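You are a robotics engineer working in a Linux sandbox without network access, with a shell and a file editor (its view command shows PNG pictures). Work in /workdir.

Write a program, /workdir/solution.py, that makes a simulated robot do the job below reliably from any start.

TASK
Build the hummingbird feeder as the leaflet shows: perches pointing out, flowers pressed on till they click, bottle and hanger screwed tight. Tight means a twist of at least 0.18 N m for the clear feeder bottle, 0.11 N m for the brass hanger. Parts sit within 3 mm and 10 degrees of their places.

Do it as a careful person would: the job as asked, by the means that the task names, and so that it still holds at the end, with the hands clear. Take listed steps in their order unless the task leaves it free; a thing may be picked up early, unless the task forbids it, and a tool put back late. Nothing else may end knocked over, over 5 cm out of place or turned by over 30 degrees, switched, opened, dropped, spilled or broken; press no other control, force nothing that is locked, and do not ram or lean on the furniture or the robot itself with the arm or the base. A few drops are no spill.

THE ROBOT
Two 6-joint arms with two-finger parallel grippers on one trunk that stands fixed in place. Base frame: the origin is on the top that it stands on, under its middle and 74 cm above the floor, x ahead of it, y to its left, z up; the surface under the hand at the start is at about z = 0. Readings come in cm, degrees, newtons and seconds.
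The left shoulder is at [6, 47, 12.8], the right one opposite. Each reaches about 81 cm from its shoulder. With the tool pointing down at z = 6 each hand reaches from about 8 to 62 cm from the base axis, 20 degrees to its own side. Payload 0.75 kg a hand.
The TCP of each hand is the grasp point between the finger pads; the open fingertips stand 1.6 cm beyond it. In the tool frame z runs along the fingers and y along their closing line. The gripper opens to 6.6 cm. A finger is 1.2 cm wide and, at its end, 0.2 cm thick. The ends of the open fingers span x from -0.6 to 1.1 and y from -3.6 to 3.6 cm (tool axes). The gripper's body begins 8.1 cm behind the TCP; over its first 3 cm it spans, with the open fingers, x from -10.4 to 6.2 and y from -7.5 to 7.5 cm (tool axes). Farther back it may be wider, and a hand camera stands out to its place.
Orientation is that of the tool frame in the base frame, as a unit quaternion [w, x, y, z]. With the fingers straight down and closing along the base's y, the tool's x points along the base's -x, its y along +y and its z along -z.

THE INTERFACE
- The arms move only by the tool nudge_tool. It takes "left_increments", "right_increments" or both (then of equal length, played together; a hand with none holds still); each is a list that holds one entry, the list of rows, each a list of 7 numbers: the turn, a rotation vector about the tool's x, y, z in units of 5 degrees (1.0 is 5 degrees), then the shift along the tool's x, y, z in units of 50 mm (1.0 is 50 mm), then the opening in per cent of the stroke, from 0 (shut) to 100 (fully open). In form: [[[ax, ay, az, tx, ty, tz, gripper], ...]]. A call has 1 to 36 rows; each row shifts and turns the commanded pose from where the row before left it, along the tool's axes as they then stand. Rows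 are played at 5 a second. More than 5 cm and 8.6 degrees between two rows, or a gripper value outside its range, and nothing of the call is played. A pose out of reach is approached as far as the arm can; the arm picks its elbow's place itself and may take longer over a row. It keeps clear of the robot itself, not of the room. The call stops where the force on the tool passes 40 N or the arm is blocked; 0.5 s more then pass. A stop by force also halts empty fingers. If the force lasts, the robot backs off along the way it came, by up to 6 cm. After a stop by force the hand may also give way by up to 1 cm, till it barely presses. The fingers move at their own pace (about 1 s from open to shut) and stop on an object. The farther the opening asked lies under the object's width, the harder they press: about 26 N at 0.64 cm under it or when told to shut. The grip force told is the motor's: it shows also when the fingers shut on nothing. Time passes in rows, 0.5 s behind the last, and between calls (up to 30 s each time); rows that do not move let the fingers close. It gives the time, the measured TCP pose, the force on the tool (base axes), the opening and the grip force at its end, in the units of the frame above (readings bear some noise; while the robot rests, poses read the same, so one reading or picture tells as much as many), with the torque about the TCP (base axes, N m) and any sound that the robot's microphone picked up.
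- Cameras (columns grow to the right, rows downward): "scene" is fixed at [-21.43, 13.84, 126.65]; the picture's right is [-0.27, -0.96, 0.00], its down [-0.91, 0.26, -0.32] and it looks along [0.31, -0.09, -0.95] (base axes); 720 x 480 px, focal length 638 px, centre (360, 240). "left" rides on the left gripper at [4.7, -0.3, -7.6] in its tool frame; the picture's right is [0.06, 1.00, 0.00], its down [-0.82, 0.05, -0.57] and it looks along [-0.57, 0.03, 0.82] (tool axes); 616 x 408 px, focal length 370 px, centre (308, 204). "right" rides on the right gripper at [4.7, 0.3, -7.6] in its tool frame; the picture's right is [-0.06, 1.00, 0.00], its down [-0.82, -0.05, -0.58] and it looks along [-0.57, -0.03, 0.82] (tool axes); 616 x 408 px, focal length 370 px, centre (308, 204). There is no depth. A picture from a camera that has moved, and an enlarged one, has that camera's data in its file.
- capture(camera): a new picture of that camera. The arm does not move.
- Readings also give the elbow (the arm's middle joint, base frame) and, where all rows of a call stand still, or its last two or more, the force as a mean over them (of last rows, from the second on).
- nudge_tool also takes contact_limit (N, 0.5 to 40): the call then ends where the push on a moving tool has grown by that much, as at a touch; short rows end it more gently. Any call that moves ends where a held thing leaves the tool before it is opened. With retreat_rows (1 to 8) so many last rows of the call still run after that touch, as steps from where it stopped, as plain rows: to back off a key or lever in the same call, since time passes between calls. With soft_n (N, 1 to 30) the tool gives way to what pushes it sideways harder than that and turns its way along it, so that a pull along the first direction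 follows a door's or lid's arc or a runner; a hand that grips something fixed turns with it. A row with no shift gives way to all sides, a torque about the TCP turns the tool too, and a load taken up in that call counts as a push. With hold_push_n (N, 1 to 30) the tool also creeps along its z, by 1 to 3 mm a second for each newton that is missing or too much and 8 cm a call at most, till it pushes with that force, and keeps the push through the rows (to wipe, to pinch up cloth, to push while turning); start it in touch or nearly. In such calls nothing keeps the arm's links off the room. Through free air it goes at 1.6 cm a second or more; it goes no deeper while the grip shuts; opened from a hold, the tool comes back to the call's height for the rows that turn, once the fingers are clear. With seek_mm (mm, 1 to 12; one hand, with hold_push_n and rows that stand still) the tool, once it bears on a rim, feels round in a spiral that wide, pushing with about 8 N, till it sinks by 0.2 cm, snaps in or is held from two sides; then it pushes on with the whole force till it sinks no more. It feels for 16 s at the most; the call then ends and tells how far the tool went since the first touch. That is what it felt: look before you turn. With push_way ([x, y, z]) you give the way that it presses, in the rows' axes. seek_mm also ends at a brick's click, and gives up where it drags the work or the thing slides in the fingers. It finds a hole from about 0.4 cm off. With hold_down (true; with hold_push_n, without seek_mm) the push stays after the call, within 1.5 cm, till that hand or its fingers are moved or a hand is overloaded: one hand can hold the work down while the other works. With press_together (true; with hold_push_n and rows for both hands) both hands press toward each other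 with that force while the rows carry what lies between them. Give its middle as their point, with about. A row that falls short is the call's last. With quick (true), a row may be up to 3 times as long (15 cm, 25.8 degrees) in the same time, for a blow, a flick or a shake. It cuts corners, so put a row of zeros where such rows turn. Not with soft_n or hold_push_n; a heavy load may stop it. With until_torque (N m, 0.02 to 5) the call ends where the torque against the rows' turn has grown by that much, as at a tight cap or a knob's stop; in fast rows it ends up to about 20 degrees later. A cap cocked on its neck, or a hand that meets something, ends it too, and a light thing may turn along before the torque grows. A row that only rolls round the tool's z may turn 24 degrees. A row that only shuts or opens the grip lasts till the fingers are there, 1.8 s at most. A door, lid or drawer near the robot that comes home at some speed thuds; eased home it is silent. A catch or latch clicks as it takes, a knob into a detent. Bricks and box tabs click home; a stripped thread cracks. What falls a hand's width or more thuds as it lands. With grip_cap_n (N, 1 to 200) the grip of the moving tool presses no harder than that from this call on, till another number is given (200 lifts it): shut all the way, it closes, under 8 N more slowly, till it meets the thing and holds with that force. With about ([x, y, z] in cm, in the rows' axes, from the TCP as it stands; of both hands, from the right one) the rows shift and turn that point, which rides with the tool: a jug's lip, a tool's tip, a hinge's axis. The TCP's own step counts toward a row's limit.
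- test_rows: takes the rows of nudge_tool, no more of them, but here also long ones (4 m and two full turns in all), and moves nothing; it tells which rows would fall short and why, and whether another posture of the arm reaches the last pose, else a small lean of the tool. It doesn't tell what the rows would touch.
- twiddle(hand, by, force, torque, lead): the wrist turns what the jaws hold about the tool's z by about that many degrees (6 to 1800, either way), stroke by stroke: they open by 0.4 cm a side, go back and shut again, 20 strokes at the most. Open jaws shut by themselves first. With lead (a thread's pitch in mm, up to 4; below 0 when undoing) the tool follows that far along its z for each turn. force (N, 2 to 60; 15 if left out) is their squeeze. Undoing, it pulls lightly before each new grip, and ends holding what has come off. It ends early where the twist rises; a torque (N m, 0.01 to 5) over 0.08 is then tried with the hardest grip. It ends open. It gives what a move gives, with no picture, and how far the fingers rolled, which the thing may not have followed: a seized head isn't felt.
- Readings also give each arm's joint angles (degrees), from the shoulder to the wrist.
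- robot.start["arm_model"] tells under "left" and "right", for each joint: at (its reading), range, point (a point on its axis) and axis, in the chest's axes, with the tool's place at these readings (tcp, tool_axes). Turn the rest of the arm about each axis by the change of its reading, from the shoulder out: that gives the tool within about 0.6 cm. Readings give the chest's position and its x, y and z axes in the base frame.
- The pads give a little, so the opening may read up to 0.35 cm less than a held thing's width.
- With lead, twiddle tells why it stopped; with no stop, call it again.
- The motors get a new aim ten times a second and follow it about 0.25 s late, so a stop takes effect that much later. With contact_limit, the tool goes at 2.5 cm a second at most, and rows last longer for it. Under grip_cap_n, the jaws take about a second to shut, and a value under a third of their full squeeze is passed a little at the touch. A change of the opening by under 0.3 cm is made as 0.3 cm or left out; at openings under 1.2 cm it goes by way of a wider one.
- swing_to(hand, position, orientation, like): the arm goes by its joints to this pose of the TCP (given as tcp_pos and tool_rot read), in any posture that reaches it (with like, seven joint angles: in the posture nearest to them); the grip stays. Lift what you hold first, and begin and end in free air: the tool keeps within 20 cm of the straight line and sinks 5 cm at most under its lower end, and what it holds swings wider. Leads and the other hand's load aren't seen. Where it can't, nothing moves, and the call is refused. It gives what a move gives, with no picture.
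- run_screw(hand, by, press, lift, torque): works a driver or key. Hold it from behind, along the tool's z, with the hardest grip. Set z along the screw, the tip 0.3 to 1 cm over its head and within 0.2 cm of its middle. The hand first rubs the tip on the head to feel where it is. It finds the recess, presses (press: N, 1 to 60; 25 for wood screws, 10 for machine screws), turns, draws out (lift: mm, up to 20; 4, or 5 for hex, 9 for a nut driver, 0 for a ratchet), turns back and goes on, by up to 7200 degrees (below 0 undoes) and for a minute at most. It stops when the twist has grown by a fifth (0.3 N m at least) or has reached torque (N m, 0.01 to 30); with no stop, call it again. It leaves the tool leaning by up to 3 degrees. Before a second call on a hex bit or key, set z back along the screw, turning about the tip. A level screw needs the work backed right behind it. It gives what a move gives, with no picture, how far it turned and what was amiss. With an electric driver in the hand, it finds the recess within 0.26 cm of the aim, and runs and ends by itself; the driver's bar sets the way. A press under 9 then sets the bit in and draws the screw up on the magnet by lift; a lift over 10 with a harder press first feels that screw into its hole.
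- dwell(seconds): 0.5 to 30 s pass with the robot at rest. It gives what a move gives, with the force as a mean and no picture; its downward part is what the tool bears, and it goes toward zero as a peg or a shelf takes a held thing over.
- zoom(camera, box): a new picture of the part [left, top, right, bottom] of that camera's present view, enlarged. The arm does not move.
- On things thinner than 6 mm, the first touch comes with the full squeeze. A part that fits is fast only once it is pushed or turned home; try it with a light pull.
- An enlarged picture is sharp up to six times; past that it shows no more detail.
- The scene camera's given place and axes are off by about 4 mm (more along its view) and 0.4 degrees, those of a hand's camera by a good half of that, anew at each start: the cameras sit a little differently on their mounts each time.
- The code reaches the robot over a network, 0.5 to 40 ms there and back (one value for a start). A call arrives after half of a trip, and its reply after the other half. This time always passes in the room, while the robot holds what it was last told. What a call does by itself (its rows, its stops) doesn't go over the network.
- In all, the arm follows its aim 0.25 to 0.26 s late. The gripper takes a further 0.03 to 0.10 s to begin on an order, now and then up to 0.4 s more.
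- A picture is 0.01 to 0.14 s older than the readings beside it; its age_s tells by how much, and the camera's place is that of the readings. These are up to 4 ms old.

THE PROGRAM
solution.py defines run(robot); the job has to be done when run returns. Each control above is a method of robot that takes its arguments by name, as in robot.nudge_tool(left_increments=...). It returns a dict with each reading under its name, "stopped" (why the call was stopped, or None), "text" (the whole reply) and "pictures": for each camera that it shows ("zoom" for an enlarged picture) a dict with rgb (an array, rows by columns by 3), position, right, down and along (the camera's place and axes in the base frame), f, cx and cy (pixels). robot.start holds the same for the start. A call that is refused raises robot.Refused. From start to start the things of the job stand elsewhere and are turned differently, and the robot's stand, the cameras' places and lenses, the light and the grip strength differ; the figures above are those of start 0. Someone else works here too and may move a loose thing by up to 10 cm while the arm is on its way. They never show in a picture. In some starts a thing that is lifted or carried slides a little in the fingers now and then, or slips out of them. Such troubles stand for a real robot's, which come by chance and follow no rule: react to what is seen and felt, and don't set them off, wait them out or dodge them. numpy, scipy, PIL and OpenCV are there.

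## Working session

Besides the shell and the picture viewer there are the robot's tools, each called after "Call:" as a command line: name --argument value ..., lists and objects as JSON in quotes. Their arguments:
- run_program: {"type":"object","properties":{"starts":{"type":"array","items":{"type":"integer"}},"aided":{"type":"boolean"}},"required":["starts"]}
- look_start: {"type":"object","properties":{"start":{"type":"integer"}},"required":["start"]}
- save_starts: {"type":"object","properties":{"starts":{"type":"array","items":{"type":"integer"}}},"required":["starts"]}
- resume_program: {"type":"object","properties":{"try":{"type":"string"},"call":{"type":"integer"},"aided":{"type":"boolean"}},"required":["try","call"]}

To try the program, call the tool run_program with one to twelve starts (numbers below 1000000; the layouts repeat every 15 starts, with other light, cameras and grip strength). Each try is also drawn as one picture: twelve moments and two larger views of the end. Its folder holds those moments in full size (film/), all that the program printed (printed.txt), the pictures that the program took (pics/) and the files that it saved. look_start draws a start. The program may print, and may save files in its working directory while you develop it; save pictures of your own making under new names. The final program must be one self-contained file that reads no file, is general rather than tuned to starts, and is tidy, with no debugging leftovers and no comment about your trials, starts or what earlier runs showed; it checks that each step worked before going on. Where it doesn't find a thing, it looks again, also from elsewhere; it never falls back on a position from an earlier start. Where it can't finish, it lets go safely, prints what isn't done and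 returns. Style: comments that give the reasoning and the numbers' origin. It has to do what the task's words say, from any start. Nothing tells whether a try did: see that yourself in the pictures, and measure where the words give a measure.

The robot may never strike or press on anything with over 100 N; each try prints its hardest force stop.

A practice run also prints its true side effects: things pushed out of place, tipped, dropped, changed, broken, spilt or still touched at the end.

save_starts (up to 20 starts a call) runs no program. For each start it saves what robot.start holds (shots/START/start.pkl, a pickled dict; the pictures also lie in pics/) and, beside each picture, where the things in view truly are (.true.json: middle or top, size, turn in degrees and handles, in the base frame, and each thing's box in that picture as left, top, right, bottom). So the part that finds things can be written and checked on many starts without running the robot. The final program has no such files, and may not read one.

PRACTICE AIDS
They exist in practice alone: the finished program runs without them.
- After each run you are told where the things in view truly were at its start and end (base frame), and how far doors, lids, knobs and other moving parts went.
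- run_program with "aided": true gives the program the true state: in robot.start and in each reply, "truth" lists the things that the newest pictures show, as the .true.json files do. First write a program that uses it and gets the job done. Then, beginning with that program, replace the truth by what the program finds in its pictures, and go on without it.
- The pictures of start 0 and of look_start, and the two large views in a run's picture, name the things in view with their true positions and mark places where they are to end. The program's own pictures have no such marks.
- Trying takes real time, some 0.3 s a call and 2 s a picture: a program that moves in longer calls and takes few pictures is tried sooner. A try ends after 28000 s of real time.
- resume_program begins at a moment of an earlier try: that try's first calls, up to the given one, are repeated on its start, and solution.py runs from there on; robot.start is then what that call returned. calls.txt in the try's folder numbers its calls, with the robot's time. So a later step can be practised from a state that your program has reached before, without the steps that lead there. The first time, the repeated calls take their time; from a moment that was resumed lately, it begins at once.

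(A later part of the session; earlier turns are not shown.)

```bash
cd /workdir; ls; ls src dev runs; wc -l src/*.py dev/*.py
```

```text
dev
pics
runs
shots
solution.py
src
start0
dev:
fits.py
g1.py
g2.py
g3.py
g4.py
g5.py
geofit.py
k1.pkl
k1.py
k2.py
k3.py
k4.py
m1.png
m2.png
mk.sh
mont.py
plot.py
s1.st
s2.st
s3.st
s4.st
s5.st
s6.st
s60.st
s61.st
s7.st
s8.st
s80.st
s81.st
s82.st
s83.st
s84.st
vlib.py
x1.py
x2.py
x3.py
x4.py
xlib.py
y1.py
y10.py
y2.py
y3.py
y4.py
y5.py
y6.py
y7.py
y8.py
y9.py
ylib.py

runs:
002_start0
003_start0
004_start0
005_start11
005_start13
005_start3
005_start8
006_start18
006_start3
006_start4
008_start0
009_start0
010_start0
011_start0
012_start0
013_start0
014_start0
015_start0
016_start0
017_start0
018_start0

src:
a_geom.py
b_vision.py
c_parts.py
d_arm.py
e_calib.py
   74 src/a_geom.py
  235 src/b_vision.py
   85 src/c_parts.py
  216 src/d_arm.py
   25 src/e_calib.py
   10 dev/fits.py
   20 dev/g1.py
   25 dev/g2.py
   42 dev/g3.py
   21 dev/g4.py
   26 dev/g5.py
   51 dev/geofit.py
   21 dev/k1.py
   40 dev/k2.py
   25 dev/k3.py
   20 dev/k4.py
   17 dev/mont.py
    9 dev/plot.py
   23 dev/vlib.py
   22 dev/x1.py
   29 dev/x2.py
   18 dev/x3.py
   23 dev/x4.py
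   43 dev/xlib.py
   33 dev/y1.py
   23 dev/y10.py
   16 dev/y2.py
   21 dev/y3.py
   22 dev/y4.py
   18 dev/y5.py
   27 dev/y6.py
   16 dev/y7.py
   25 dev/y8.py
   31 dev/y9.py
   61 dev/ylib.py
 1413 total
```

```bash
cd /workdir; cat src/a_geom.py src/b_vision.py
```

```text
import cv2
import numpy as np
from scipy.optimize import least_squares
from scipy.spatial import ConvexHull
from scipy.spatial.transform import Rotation

DEG = np.pi / 180
EX, EY, EZ = np.eye(3)


# ----------------------------------------------------------------------------
# Poses: 4 x 4 matrices, lengths in cm, angles in radians unless marked.
# ----------------------------------------------------------------------------

def rot(vector):
    return cv2.Rodrigues(np.asarray(vector, float))[0]


def rotvec(matrix):
    return Rotation.from_matrix(matrix).as_rotvec()


def pose(position=(0, 0, 0), axes=None):
    out = np.eye(4)
    out[:3, 3] = position
    if axes is not None:
        out[:3, :3] = axes
    return out


def upright(x, y, z=0.0, yaw=0.0):
    return pose((x, y, z), rot((0, 0, yaw)))


def inv(frame):
    return pose(-frame[:3, :3].T @ frame[:3, 3], frame[:3, :3].T)


def apply(frame, points):
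    return np.asarray(points) @ frame[:3, :3].T + frame[:3, 3]


def step(change):
    """The pose for a small change (shift, turn); offset() is its inverse."""
    return pose(change[:3], rot(change[3:]))


def offset(start, end):
    change = inv(start) @ end
    return np.r_[change[:3, 3], rotvec(change[:3, :3])]


def yaw_of(frame):
    return np.arctan2(frame[1, 0], frame[0, 0])


def tilt_of(frame):
    return np.arccos(np.clip(frame[2, 2], -1, 1))


def wrap(angle, period=2 * np.pi):
    return (angle + period / 2) % period - period / 2


def heading(angle):
    return np.array([np.cos(angle), np.sin(angle), 0.0])


def norm(vector):
    return np.linalg.norm(vector, axis=-1)


def skew(v):
    return np.array([[0, -v[2], v[1]], [v[2], 0, -v[0]], [-v[1], v[0], 0]])


# ----------------------------------------------------------------------------
# Seeing: a part is a set of convex solids whose edges are fitted to a picture.
# ----------------------------------------------------------------------------

NOTHING, RED, GREEN, YELLOW, DARK, WHITE, BRASS, CLEAR, HOLE = range(9)


class Solid:
    """The convex hull of some points. With creases, its inner edges count too."""

    def __init__(self, points, colour, creases=False, edges=True):
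        self.points, self.colour = np.asarray(points, float), colour
        hull = ConvexHull(self.points)
        _, first, face = np.unique(hull.equations.round(4) + 0.0, axis=0,
                                   return_index=True, return_inverse=True)
        self.planes, face = hull.equations[first], face.ravel()
        self.edges = np.array([
            [*np.delete(corners, k), face[i], face[j]]
            for i, corners in enumerate(hull.simplices) if edges
            for k, j in enumerate(hull.neighbors[i]) if j > i and face[i] != face[j]],
            int).reshape(-1, 4)
        normals = self.planes[self.edges[:, 2:], :3]
        self.sharp = creases & ((normals[:, 0] * normals[:, 1]).sum(1) < 0.5)
        self.middle = self.points.mean(0)
        self.radius = norm(self.points - self.middle).max()

    def entry(self, eye, rays):
        """At what multiple of each ray from the eye it enters the solid (inf: never)."""
        out = np.full(len(rays), np.inf)
        near = norm(np.cross(rays, self.middle - eye)) < self.radius * norm(rays)
        if near.any():
            slope = rays[near] @ self.planes[:, :3].T
            slope[slope == 0] = 1e-12
            reach = -(self.planes[:, :3] @ eye + self.planes[:, 3]) / slope
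            enter = np.where(slope < 0, reach, 0).max(1)
            leave = np.where(slope > 0, reach, np.inf).min(1)
            out[near] = np.where(enter < leave, enter, np.inf)
        return out


def block(xs, ys, zs, frame=np.eye(4)):
    return apply(frame, [(x, y, z) for x in xs for y in ys for z in zs])


def lathe(profile, sides=24, frame=np.eye(4)):
    """The points of a turned shape, from its (radius, height) profile."""
    turn = np.arange(sides) * 2 * np.pi / sides
    return apply(frame, np.vstack([np.c_[r * np.cos(turn), r * np.sin(turn), np.full(sides, z)]
                                   for r, z in profile]))


def cast(bodies, rays):
    """Depth multiple and colour of what rays from the camera meet first among (solids, pose)."""
    depth, colour = np.full(len(rays), np.inf), np.full(len(rays), NOTHING)
    for solids, frame in bodies:
        eye, local = inv(frame)[:3, 3], rays @ frame[:3, :3]
        for solid in solids:
            entry = solid.entry(eye, local)
            colour[entry < depth] = solid.colour
            depth = np.minimum(depth, entry)
    return depth, colour


def ramp(value, low, high):
    return np.clip((value - low) / (high - low), 0, 1)


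def likeness(rgb, colour):
    """How much white-balanced pixels look like a colour, from 0 to 1.

    Ratios are used, so that shade matters little. After balancing, the wooden
    top has green / red = 0.83 and blue / red = 0.45; in deep shade 0.7 and 0.3.
    """
    r, g, b = np.moveaxis(rgb + 2.0, -1, 0)
    top = np.maximum(r, g)
    if colour == RED:  # a sheen makes it pink, but green and blue stay alike
        return ramp((r - g) / (np.abs(g - b) + 0.12 * r + 6), 0.9, 1.7) * ramp(r, 22, 36)
    if colour == GREEN:
        return ramp(g / r, 0.88, 1.1) * ramp(g / b, 1.25, 1.6) * ramp(g, 7, 14)
    if colour in (YELLOW, BRASS):
        return ramp(b / r, 0.3, 0.12) * ramp(g / r, 0.33, 0.48) * ramp(g / r, 1.1, 1.0) * ramp(r, 45, 75)
    if colour == DARK:
        return ramp(top, 75, 45)
    if colour == HOLE:
        return ramp(top, 190, 110)
    if colour == WHITE:
        return ramp(b / top, 0.58, 0.72) * ramp(g / r, 0.75, 0.85) * ramp(top, 70, 110)
    return np.ones_like(r)


class View:
    """One picture, with its pinhole model and the camera pose that came with it."""

    def __init__(self, picture, gain=1.0):
        self.rgb = picture["rgb"].astype(np.float32) * np.float32(gain)
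        self.height, self.width = self.rgb.shape[:2]
        self.f, self.centre = picture["f"], np.array([picture["cx"], picture["cy"]]) - 0.5
        axes = np.column_stack([picture["right"], picture["down"], picture["along"]])
        self.told = pose(picture["position"], Rotation.from_matrix(axes).as_matrix())

    def project(self, points):
        return self.centre + self.f * points[..., :2] / np.maximum(points[..., 2:], 1e-3)

    def rays(self, pixels):
        pixels = np.asarray(pixels, float)
        return np.concatenate([(pixels - self.centre) / self.f, np.ones_like(pixels[..., :1])], -1)

    def inside(self, pixels, margin=0):
        return ((pixels >= margin) & (pixels <= [self.width - 1 - margin, self.height - 1 - margin])).all(-1)

    def sample(self, pixels):
        flat = pixels.reshape(len(pixels), -1, 2).astype(np.float32)
        return cv2.remap(self.rgb, flat[..., 0], flat[..., 1], cv2.INTER_LINEAR,
                         borderMode=cv2.BORDER_REPLICATE).reshape(*pixels.shape[:-1], 3)


class Outline:
    """Points on those edges of a posed part that a view ought to show."""

    def __init__(self, view, solids, frame, others=(), spacing=4.0):
        eye = inv(frame)[:3, 3]
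        ends, sides, inner, colour, source = [], [], [], [], []
        for index, solid in enumerate(solids):
            facing = (solid.planes[:, :3] @ eye + solid.planes[:, 3] > 0)[solid.edges[:, 2:]]
            crease = facing.all(1) & solid.sharp
            shown = crease | (facing.sum(1) == 1)
            ends.append(solid.points[solid.edges[shown, :2]])
            inner.append(crease[shown])
            sides.append(np.tile(solid.middle, (shown.sum(), 1)))
            colour.append(np.full(shown.sum(), solid.colour))
            source.append(np.c_[np.full(shown.sum(), index), solid.edges[shown, :2]])
        ends, sides, inner, colour, source = map(np.concatenate, (ends, sides, inner, colour, source))
        seen = apply(frame, ends)
        run = np.diff(view.project(seen), axis=1)[:, 0]
        length = norm(run) * (seen[..., 2].min(1) > 1.0)
        count = np.minimum(np.ceil(length / spacing), 150).astype(int)
        edge = np.repeat(np.arange(len(ends)), count)
        part = (np.arange(len(edge)) - (np.cumsum(count) - count)[edge] + 0.5) / count[edge]
        points = ends[edge, 0] + part[:, None] * (ends[edge, 1] - ends[edge, 0])
        seen = apply(frame, points)
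        pixels = view.project(seen)
        normals = run[edge] @ np.array([[0.0, 1.0], [-1.0, 0.0]]) / length[edge, None]
        normals *= np.sign(((pixels - view.project(apply(frame, sides[edge]))) * normals).sum(1) + 1e-9)[:, None]

        # An edge counts if the rays just beside it get as far as it does, and
        # if it is more than a seam where one solid runs into its neighbour.
        keep = np.flatnonzero(view.inside(pixels, 3))
        bodies = [(solids, frame), *others]
        depth, behind = cast(bodies, view.rays(pixels[keep] + 0.6 * normals[keep]))
        gap = depth - seen[keep, 2]
        differs = behind != colour[edge[keep]]
        good = np.where(inner[edge[keep]], gap > -0.12, gap > np.where(differs, -0.12, 0.25))
        if others:
            for side in (-2.5, 2.5):
                depth = cast(others, view.rays(pixels[keep] + side * normals[keep]))[0]
                good &= depth > seen[keep, 2]
        keep, edge = keep[good], edge[keep[good]]
        self.points, self.pixels, self.normals = points[keep], pixels[keep], normals[keep]
        self.colour, self.faint = colour[edge], inner[edge] | ~differs[good]
        self.weight = np.minimum(length[edge] / count[edge] / spacing, 1) * np.where(self.faint, 0.35, 1)
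        self.source, self.part = source[edge], part[keep]

    def match(self, view, reach):
        """How far along its normal (px) the picture shows each point's edge, and how surely."""
        if not len(self.points):
            return np.zeros(0), np.zeros(0)
        half, pad = int(2 * reach), 5  # in steps of half a pixel
        along = np.arange(-half - pad, half + pad + 1) / 2
        line = self.pixels[:, None] + along[:, None] * self.normals[:, None]
        beside = self.normals[:, None, ::-1] * (1, -1)
        rgb = (view.sample(line - beside) + view.sample(line) + view.sample(line + beside)) / 3
        slope = norm(rgb[:, 2:] - rgb[:, :-2])[:, pad - 2:2 - pad]
        peak = (slope[:, 1:-1] >= slope[:, :-2]) & (slope[:, 1:-1] > slope[:, 2:])
        before, after = rgb[:, pad - 4:-pad - 4], rgb[:, pad + 4:4 - pad]
        score = np.zeros(peak.shape)
        for colour in np.unique(self.colour):
            rows = self.colour == colour
            within, beyond = likeness(before[rows], colour), likeness(after[rows], colour)
            if colour == HOLE:
                border = ramp(after[rows].max(-1) / (before[rows].max(-1) + 5), 1.1, 1.5)
            else:
                border = np.where(self.faint[rows, None] | (colour == CLEAR), beyond, ramp(within - beyond, 0.1, 0.6))
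            score[rows] = within * border
        strength = slope[:, 1:-1] / (slope[:, 1:-1] + 6 + 0.04 * (before + after).max(-1))
        score *= peak * strength * view.inside(line[:, pad:-pad], 1)
        best = (score * np.exp(-0.5 * (along[pad:-pad] / (0.8 * reach)) ** 2)).argmax(1)
        rows = np.arange(len(best))
        a, b, c = (slope[rows, best + k] for k in range(3))
        shift = along[pad + best] + 0.25 * np.clip((a - c) / np.minimum(a - 2 * b + c, -1e-6), -1, 1)
        return shift, ramp(score[rows, best], 0.12, 0.45)

    def jacobian(self, view, frame):
        """Pixels along the normals for a small change of the part's pose, in its own axes."""
        seen = apply(frame, self.points)
        pull = np.c_[self.normals, -(self.normals * seen[:, :2]).sum(1) / seen[:, 2]]
        pull = (pull * view.f / seen[:, 2:]) @ frame[:3, :3]
        return np.c_[pull, np.cross(self.points, pull)]


class Fit:
    """A part's pose in a view: starts at a guess that is good to the given spread.

    The spread is a covariance, or six deviations, in the part's own axes.
    quality is the share of its strong edges that the picture shows in place;
    info is the inverse covariance that the picture alone gives.
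    """

    # Neighbouring edge points err together, so each counts as one of 1.5 px.
    NOISE = 1.5

    def __init__(self, view, solids, guess, spread, others=(), reaches=(12, 8, 5, 3, 2.5), start=None):
        spread = np.asarray(spread, float)
        prior = np.linalg.inv(spread if spread.ndim == 2 else np.diag(spread ** 2))
        self.frame = guess if start is None else start
        self.info, self.quality, self.support = np.zeros((6, 6)), 0.0, 0.0
        for reach in reaches:
            outline = Outline(view, solids, self.frame, others, 4.0 if reach < 6 else 6.0)
            if outline.weight.sum() < 4:
                self.quality = self.support = 0.0
                return
            shift, sure = outline.match(view, reach)
            jacobian, drift = outline.jacobian(view, self.frame), offset(guess, self.frame)
            change = np.zeros(6)
            for scale in np.array([1, 0.6, 0.4, 0.28, 0.22, 0.22]) * reach:
                miss = shift - jacobian @ change
                weight = outline.weight * sure / (1 + (miss / scale) ** 2) ** 2 / self.NOISE ** 2
                self.info = jacobian.T @ (weight[:, None] * jacobian)
                change = np.linalg.solve(self.info + prior, jacobian.T @ (weight * shift) - prior @ drift)
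            self.frame = self.frame @ step(change)
        strong = outline.weight * np.where(outline.faint, 0.3, 1)
        self.support = float((strong * sure * (np.abs(shift - jacobian @ change) < 1.2)).sum())
        self.quality = self.support / strong.sum()
        self.covariance = np.linalg.inv(self.info + prior)
```

```bash
cd /workdir; cat src/c_parts.py src/e_calib.py
```

```text
# ----------------------------------------------------------------------------
# The parts. Sizes were measured in enlarged pictures; each origin is on the
# part's own axis, at its underside.
# ----------------------------------------------------------------------------

FIFTH = 72 * DEG
DECK_Z, NECK_Z = 2.2, 4.0                  # the base's flat top, and its neck's
PEG_R, PEG_Z, TAB_Z = 7.3, 2.2, 0.78       # square pegs, on tabs round the rim
NIPPLE_R, NIPPLE_Z = 4.6, 3.2
STUD_Z, LID_Z = 14.2, 11.1                 # on the bottle


def spot(radius, z, frame=np.eye(4), sides=16):
    """A hole, seen as a dark disc on the face that it opens into."""
    return Solid(lathe([(radius, z), (radius, z + 0.01)], sides, frame), HOLE)


def make_base():
    solids = [Solid(lathe([(5.7, 0.05), (6.2, 0.49), (6.2, 1.97), (5.98, DECK_Z)], 72), RED),
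              Solid(lathe([(1.11, DECK_Z), (1.11, 3.6), (0.76, NECK_Z)]), RED),
              spot(0.74, NECK_Z, sides=24)]
    for k in range(5):
        ray = upright(0, 0, 0, k * FIFTH)
        nipple = ray @ pose((NIPPLE_R, 0, 0))
        solids += [Solid(block((5.9, 8.28), (-0.88, 0.88), (0.06, TAB_Z - 0.02), ray), RED),
                   Solid(block((PEG_R - 0.35, PEG_R + 0.35), (-0.35, 0.35), (TAB_Z - 0.02, PEG_Z), ray), RED, True),
                   Solid(lathe([(0.345, DECK_Z), (0.345, 3.0), (0.16, NIPPLE_Z)], 12, nipple), RED),
                   spot(0.148, NIPPLE_Z, nipple, 12)]
    return solids


def make_perch():
    """The stem runs along x, from the square sleeve to the bar."""
    bar = [(0.355 * np.cos(a), end * (1.8 + 0.355 * np.sin(a))) for end in (-1, 1) for a in (0, 0.5, 1, 1.4)]
    return [Solid(block((-0.77, 0.77), (-0.77, 0.77), (0, 1.59)), GREEN, True),
            Solid(block((-0.39, 0.39), (-0.39, 0.39), (1.59, 1.6)), HOLE),
            Solid(block((0.77, 3.14), (-0.32, 0.32), (0.07, 0.55)), GREEN),
            Solid(lathe(bar, 12, pose((3.14, 0, 0.36), rot((np.pi / 2, 0, 0)))), GREEN)]


def make_flower():
    """One petal lies along x."""
    petal = [(0.5, 1.35), (0.5, 1.55), (0.25, 1.6)]
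    return [Solid(lathe([(0.96, 0), (0.96, 1.35)]), YELLOW),
            Solid(lathe([(0.75, 1.35), (0.75, 1.52)]), WHITE, edges=False), spot(0.148, 1.52, sides=12),
            *(Solid(lathe(petal, 16, pose(0.866 * heading(k * FIFTH))), YELLOW) for k in range(5))]


def make_hanger():
    """The ring stands in the x-z plane."""
    tube = lathe([(0.22, 0)], 6, pose((1.124, 0, 0)))
    cuts = [apply(pose((0, 0, 2.85), rot((0, k * 30 * DEG, 0))), tube) for k in range(13)]
    return [Solid(lathe([(1.22, 0), (1.22, 1.44), (0.3, 1.8)]), BRASS),
            *(Solid(np.vstack(cuts[k:k + 2]), BRASS) for k in range(12))]


def make_gasket():
    sector = [(1.2, 0), (1.9, 0), (1.2, 0.39), (1.9, 0.39)]
    cuts = [np.array([(*(r * heading(k * 15 * DEG))[:2], z) for r, z in sector]) for k in range(25)]
    return [Solid(np.vstack(cuts[k:k + 2]), DARK) for k in range(24)]


def make_bottle():
    return [Solid(lathe([(2.07, 0), (2.07, 1.42)], 32), RED),
            Solid(lathe([(2.07, 1.42), (2.8, 3.2), (2.8, 10.2), (2.5, 10.55)], 48), CLEAR),
            Solid(lathe([(2.5, 10.55), (2.5, 11.04), (2.38, LID_Z)], 48), RED),
            Solid(lathe([(0.39, LID_Z), (0.39, 14.04), (0.23, STUD_Z)], 16), RED)]


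def make_cup():
    return [Solid(lathe([(2.44, 0), (2.69, 0.21), (2.69, 2.0)], 48), RED),
            spot(2.4, 1.995, sides=48), spot(0.45, 2.0, sides=20)]


MODEL = dict(base=make_base(), perch=make_perch(), flower=make_flower(), gasket=make_gasket(),
             bottle=make_bottle(), cup=make_cup(), hanger=make_hanger())


def fingers(width):
    """The fingers in the tool's axes, as far as they hide things from the hand's camera."""
    cuts = [((-0.14, 0.83), (0, 0.25), 1.62), ((-2.6, 2.5), (0.67, 2.33), -5)]
    return [Solid(points * (1, side, 1) + (0, side * width / 2, 0), DARK, edges=False) for side in (-1, 1)
            for points in (np.vstack([block(xs, ys, [z]) for xs, ys, z in cuts]), block((-2, 2), (0.9, 7), (-7, -3.6)))]


def calibrate(sightings, base):
    """Finds each arm's joint offsets and camera mount from fits of the standing base.

    sightings are (arm, joints, fit). The spreads are the robot's stated errors.
    Returns the base's pose and each sighting's misfit, in standard deviations.
    """
    arms = list({arm.side: arm for arm, _, _ in sightings}.values())
    spread = np.r_[10, 10, 1, np.tile(np.r_[np.full(6, 3 * DEG), np.full(3, 0.23), np.full(3, 0.3 * DEG)], len(arms))]
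    # Even a perfect fit is only as good as the arm repeats: 0.3 mm and 0.1 degree.
    floor = np.diag(np.r_[np.full(3, 0.03), np.full(3, 0.1 * DEG)] ** 2)
    weights = [np.linalg.cholesky(np.linalg.inv(fit.covariance + floor)).T for _, _, fit in sightings]

    def misfits(values):
        frame = base @ upright(values[0], values[1], 0, values[2])
        for arm, own in zip(arms, values[3:].reshape(-1, 12)):
            arm.slip, arm.mount = own[:6].copy(), arm.told_mount @ step(own[6:])
        return frame, np.array([weight @ offset(fit.frame, inv(arm.forward(joints + arm.slip) @ arm.mount) @ frame)
                                for weight, (arm, joints, fit) in zip(weights, sightings)])

    found = least_squares(lambda x: np.r_[misfits(x * spread)[1].ravel(), x], np.zeros(len(spread)),
                          loss="soft_l1", f_scale=2.5, max_nfev=40)
    frame, left = misfits(found.x * spread)
    return frame, norm(left)
```

```bash
cd /workdir; cat src/d_arm.py
```

```text
# ----------------------------------------------------------------------------
# An arm: its kinematics, and moves that make up for its soft, sticky joints.
# ----------------------------------------------------------------------------

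DOWN = np.diag([-1.0, 1.0, -1.0])
STROKE = 6.6
STIFFNESS = np.array([65, 400, 320, 16, 56, 7])     # N m / rad, from pressing on the table
SCATTER = np.array([0.07, 0.14, 0.2, 0.1, 0.15, 0.12]) * DEG  # of a joint that repeats a move


def hand_pose(position, yaw, pitch=0.0):
    """Fingers down, camera looking toward yaw; a pitch leans the hand that way too."""
    return pose(position, rot((0, 0, yaw)) @ DOWN @ rot((0, pitch, 0)))


def raised(frame, height):
    return pose((0, 0, height)) @ frame


def unit_pose(position, quaternion):
    return pose(position, Rotation.from_quat(np.roll(quaternion, -1)).as_matrix())


class Arm:
    """Poses are true ones: the readings, put right by the calibration (slip, mount)."""

    def __init__(self, robot, side):
        self.robot, self.side = robot, side
        model, chest = robot.start["arm_model"][side], robot.start["chest position"]
        self.shoulder, elbow, wrist = np.array(model["point"])[[1, 3, 5]] + chest
        tool = pose(np.add(model["tcp"], chest), np.transpose(model["tool_axes"]))
        self.upper, self.fore, self.length = norm(np.diff([self.shoulder, elbow, wrist, tool[:3, 3]], axis=0))
        ahead = heading(-model["at"][0] * DEG) @ (elbow - self.shoulder)
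        self.kink = np.arcsin(ahead / self.upper) - model["at"][1] * DEG
        self.range = np.delete(model["range"], 2, axis=0).T * DEG
        tool[:3, :3] = Rotation.from_matrix(tool[:3, :3]).as_matrix()
        self.told_mount = inv(tool) @ View(robot.start["pictures"][side]).told
        self.slip, self.mount = np.zeros(6), self.told_mount

        # A joint stops short of its command by a sag plus a friction band on the
        # side it came from. Both start at typical values and are learnt (Kalman).
        self.lag = np.array([[0, -0.75, 0, 0, 0, 0], [0.12, 0.7, 0.38, 0.17, 0.2, 0.2]]).T * DEG
        self.lag_spread = np.tile(np.diag([0.5, 0.08]) ** 2 * DEG ** 2, (6, 1, 1))
        self.way, self.opening, self.push, self.load = np.zeros(6), STROKE, 0.0, None
        self.read(robot.start)
        self.aim, self.goal = self.forward(self.joints + self.lag[:, 0]), self.hand

    def links(self, joints):
        """The elbow's place and the tool's pose."""
        waist, upper, fore = rot((0, 0, -joints[0])), joints[1] + self.kink, joints[1] + joints[2]
        elbow = self.shoulder + self.upper * waist @ (np.sin(upper), 0, np.cos(upper))
        forearm = waist @ rot((0, fore, 0))
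        axes = forearm @ rot((0, 0, -joints[3])) @ rot((0, joints[4], 0)) @ rot((0, 0, -joints[5]))
        return elbow, pose(elbow + self.fore * forearm[:, 2] + self.length * axes[:, 2], axes)

    def forward(self, joints):
        return self.links(joints)[1]

    def inverse(self, tool):
        """The joints for a pose, elbow up; past its reach the arm comes out straight."""
        span = tool[:3, 3] - self.length * tool[:3, 2] - self.shoulder
        bearing, slope = np.arctan2(span[1], span[0]), np.arctan2(norm(span[:2]), span[2])
        upper, fore = (np.arccos(np.clip((span @ span + a * a - b * b) / (2 * a * norm(span)), -1, 1))
                       for a, b in ((self.upper, self.fore), (self.fore, self.upper)))
        wrist = (rot((0, 0, bearing)) @ rot((0, slope + fore, 0))).T @ tool[:3, :3]
        return np.array([-bearing, slope - upper - self.kink, upper + fore + self.kink,
                         -np.arctan2(wrist[1, 2], wrist[0, 2]), np.arccos(np.clip(wrist[2, 2], -1, 1)),
                         -np.arctan2(wrist[2, 1], -wrist[2, 0])])

    def read(self, reply):
        self.reply, key = reply, self.side + "_"
        self.joints = self.inverse(unit_pose(reply[key + "tcp_pos"], reply[key + "tool_rot"]))
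        self.width = reply[key + "gripper_width"]

    @property
    def hand(self):
        return self.forward(self.joints + self.slip)

    def look(self, box=None):
        """A picture, or an enlarged part of one, with the joints that it was taken at."""
        if box is None:
            picture = self.robot.capture(camera=self.side)["pictures"][self.side]
        else:
            picture = self.robot.zoom(camera=self.side, box=[int(v) for v in box])["pictures"]["zoom"]
        view = View(picture)
        self.joints = view.joints = self.inverse(view.told @ inv(self.told_mount))
        view.camera = self.hand @ self.mount
        return view

    def split(self, tool):
        """Position, lean and yaw; the yaw is unwound so that the wrist's roll stays in range."""
        axis = np.cross(-EZ, tool[:3, 2])
        lean = axis / max(norm(axis), 1e-9) * np.arccos(np.clip(-tool[2, 2], -1, 1))
        joints = self.inverse(tool)
        yaw, near = yaw_of(rot(-lean) @ tool[:3, :3] @ DOWN), joints[5] - joints[0]
        return np.r_[tool[:3, 3], lean[:2], near + wrap(yaw - near)]

    def path(self, stops, pace):
        """Poses along straight lines through the stops, at most pace cm or 2 * pace degrees apart."""
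        marks = np.array([self.split(stop) for stop in stops])
        legs = np.diff(marks, axis=0)
        cost = np.maximum(norm(legs[:, :3]), (norm(legs[:, 3:5]) + np.abs(legs[:, 5])) / DEG / 2) / pace
        ends = np.r_[0, np.cumsum(cost + 1e-9)]
        # The first and last rows are short, so that the soft joints don't swing.
        rows = int(np.ceil(ends[-1] + 1.3))
        size = np.minimum(np.minimum(np.arange(1, rows + 1) / 2, np.arange(rows, 0, -1) / 2.5), 1)
        along = np.cumsum(size) / size.sum() * ends[-1]
        return [pose(mark[:3], rot((*mark[3:5], 0)) @ rot((0, 0, mark[5])) @ DOWN)
                for mark in np.column_stack([np.interp(along, ends, column) for column in marks.T])]

    def play(self, aims, **options):
        """Commands these poses of the reading, a row each. False if the robot ended it early."""
        rows, before = [], self.aim
        for aim in aims:
            change = offset(before, aim)
            limit = 23.5 if norm(change[:5]) < 1e-7 else 8.5  # a pure roll may be longer
            parts = int(max(norm(change[:3]) / 4.9, norm(change[3:]) / (limit * DEG))) + 1
            for k in range(parts):
                shift = rot(change[3:] * k / parts).T @ change[:3]
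                rows.append([*(change[3:] / parts / (5 * DEG)).tolist(), *(shift / parts / 5).tolist(),
                             100 * self.opening / STROKE])
            before = aim
        self.aim = before
        for first in range(0, len(rows), 36):
            self.read(self.robot.nudge_tool(**{self.side + "_increments": [rows[first:first + 36]]}, **options))
            if self.reply["stopped"] or "out of reach" in self.reply["text"]:
                self.anchor()
                return False
        return True

    def anchor(self):
        """After a stop the robot's command starts anew from about where the tool is."""
        self.aim, self.goal, self.way, self.push = self.forward(self.joints), self.hand, np.zeros(6), 0.0
        self.lag_spread[:, 0, 0] += (0.4 * DEG) ** 2

    def yielding(self, joints):
        """How far the joints' springs give for each newton that the tool pushes down."""
        height = self.forward(joints)[2, 3]
        lever = np.array([self.forward(joints + 1e-4 * axis)[2, 3] - height for axis in np.eye(6)]) / 1e-4
        return -lever / 100 / STIFFNESS

    def go(self, *stops, pace=3.5, **options):
        """Moves through free air, and learns from where the joints come to rest."""
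        start = at = self.joints
        command, aims, travel = self.inverse(self.aim), [], np.zeros(6)
        for tool in self.path([self.hand, *stops], pace):
            wanted = self.inverse(tool) - self.slip
            # Turning a joint round costs more accuracy than a tiny step gains.
            moves = ((wanted - at) * self.way > 0) | (np.abs(wanted - at) > 0.25 * self.lag[:, 1])
            way = np.where(moves, np.sign(wanted - at), self.way)
            travel = np.where(way == self.way, travel, 0) + moves * np.abs(wanted - at)
            at, self.way = np.where(moves, wanted, at), way
            command = np.where(moves, at + self.lag[:, 0] + way * self.lag[:, 1], command)
            aims.append(self.forward(command))
        self.goal, self.push = stops[-1], 0.0
        if not self.play(aims, **options):
            return False
        self.lag_spread[:, 0, 0] += (0.03 * DEG) ** 2 + (0.006 * norm((at - start)[:3])) ** 2
        for j in np.flatnonzero(travel > 0.2 * self.lag[:, 1]):
            seen, spread = np.array([1, self.way[j]]), self.lag_spread[j]
            gain = spread @ seen / (seen @ spread @ seen + SCATTER[j] ** 2)
            self.lag[j] += gain * (command[j] - self.joints[j] - seen @ self.lag[j])
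            spread -= np.outer(gain, seen @ spread)
        return True

    def lean(self, push, *stops, pace=0.3, **options):
        """A move in touch: on from the last goal through the stops, then a straight push (N).

        The joints keep their present friction allowance, so that no jolt arises.
        """
        give = self.yielding(self.joints)
        lead = self.inverse(self.aim) - self.inverse(self.goal) - self.push * give
        joints = [self.inverse(tool) for tool in self.path([self.goal, *stops], pace)] if stops else []
        forces = [self.push] * len(joints)
        if push != self.push or not stops:
            forces += [*np.linspace(self.push, push, int(abs(push - self.push) / 4) + 2)[1:], push, push]
        self.goal, self.push = (self.goal, *stops)[-1], push
        joints += [self.inverse(self.goal)] * (len(forces) - len(joints))
        return self.play([self.forward(q + lead + force * give) for q, force in zip(joints, forces)], **options)

    def approach(self, target, tolerance=0.07, tries=4):
        """Comes down on a pose with a run-up in every joint, so that friction acts one way.

        What it misses by (cm, the height counted half) corrects the next try.
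        """
        wanted = self.inverse(target) - self.slip
        run = self.inverse(raised(target, 1)) - self.slip - wanted
        way = np.where(np.abs(run) < 0.15 * DEG, 1, -np.sign(run))
        run = -way * np.maximum(np.abs(run), 2 * self.lag[:, 1] + 0.1 * DEG)
        for attempt in range(tries):
            command = wanted + self.lag[:, 0] + way * self.lag[:, 1]
            self.goal, self.way, self.push = target, way, 0.0
            if not self.play([self.forward(command + share * run) for share in (1.6, 1.6, 1, 0.5, 0.15, 0)]):
                return False
            self.lag[:, 0] += (wanted - self.joints) * (0.9 if attempt == 0 else 0.6)
            if norm((self.hand[:3, 3] - target[:3, 3]) * (1, 1, 0.5)) < tolerance:
                break
        return True

    def roll(self, angle, pace=20 * DEG, **options):
        """Turns the last joint alone; a positive angle tightens a right-hand thread."""
        rows = int(np.ceil(abs(angle) / pace))
        self.goal = self.goal @ upright(0, 0, 0, angle)
        return self.play([self.aim @ upright(0, 0, 0, angle * (k + 1) / rows) for k in range(rows)], **options)

    def relax(self):
        """Stops pushing, and stays where the hand is."""
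        start, end = self.inverse(self.aim), self.joints + self.lag[:, 0]
        self.goal, self.way, self.push = self.hand, np.zeros(6), 0.0
        self.play([self.forward(start + share * (end - start)) for share in (0.5, 1)])

    def grip(self, opening, force=None):
        self.opening = float(np.clip(opening, 0, STROKE))
        self.play([self.aim], **({} if force is None else {"grip_cap_n": force}))
```

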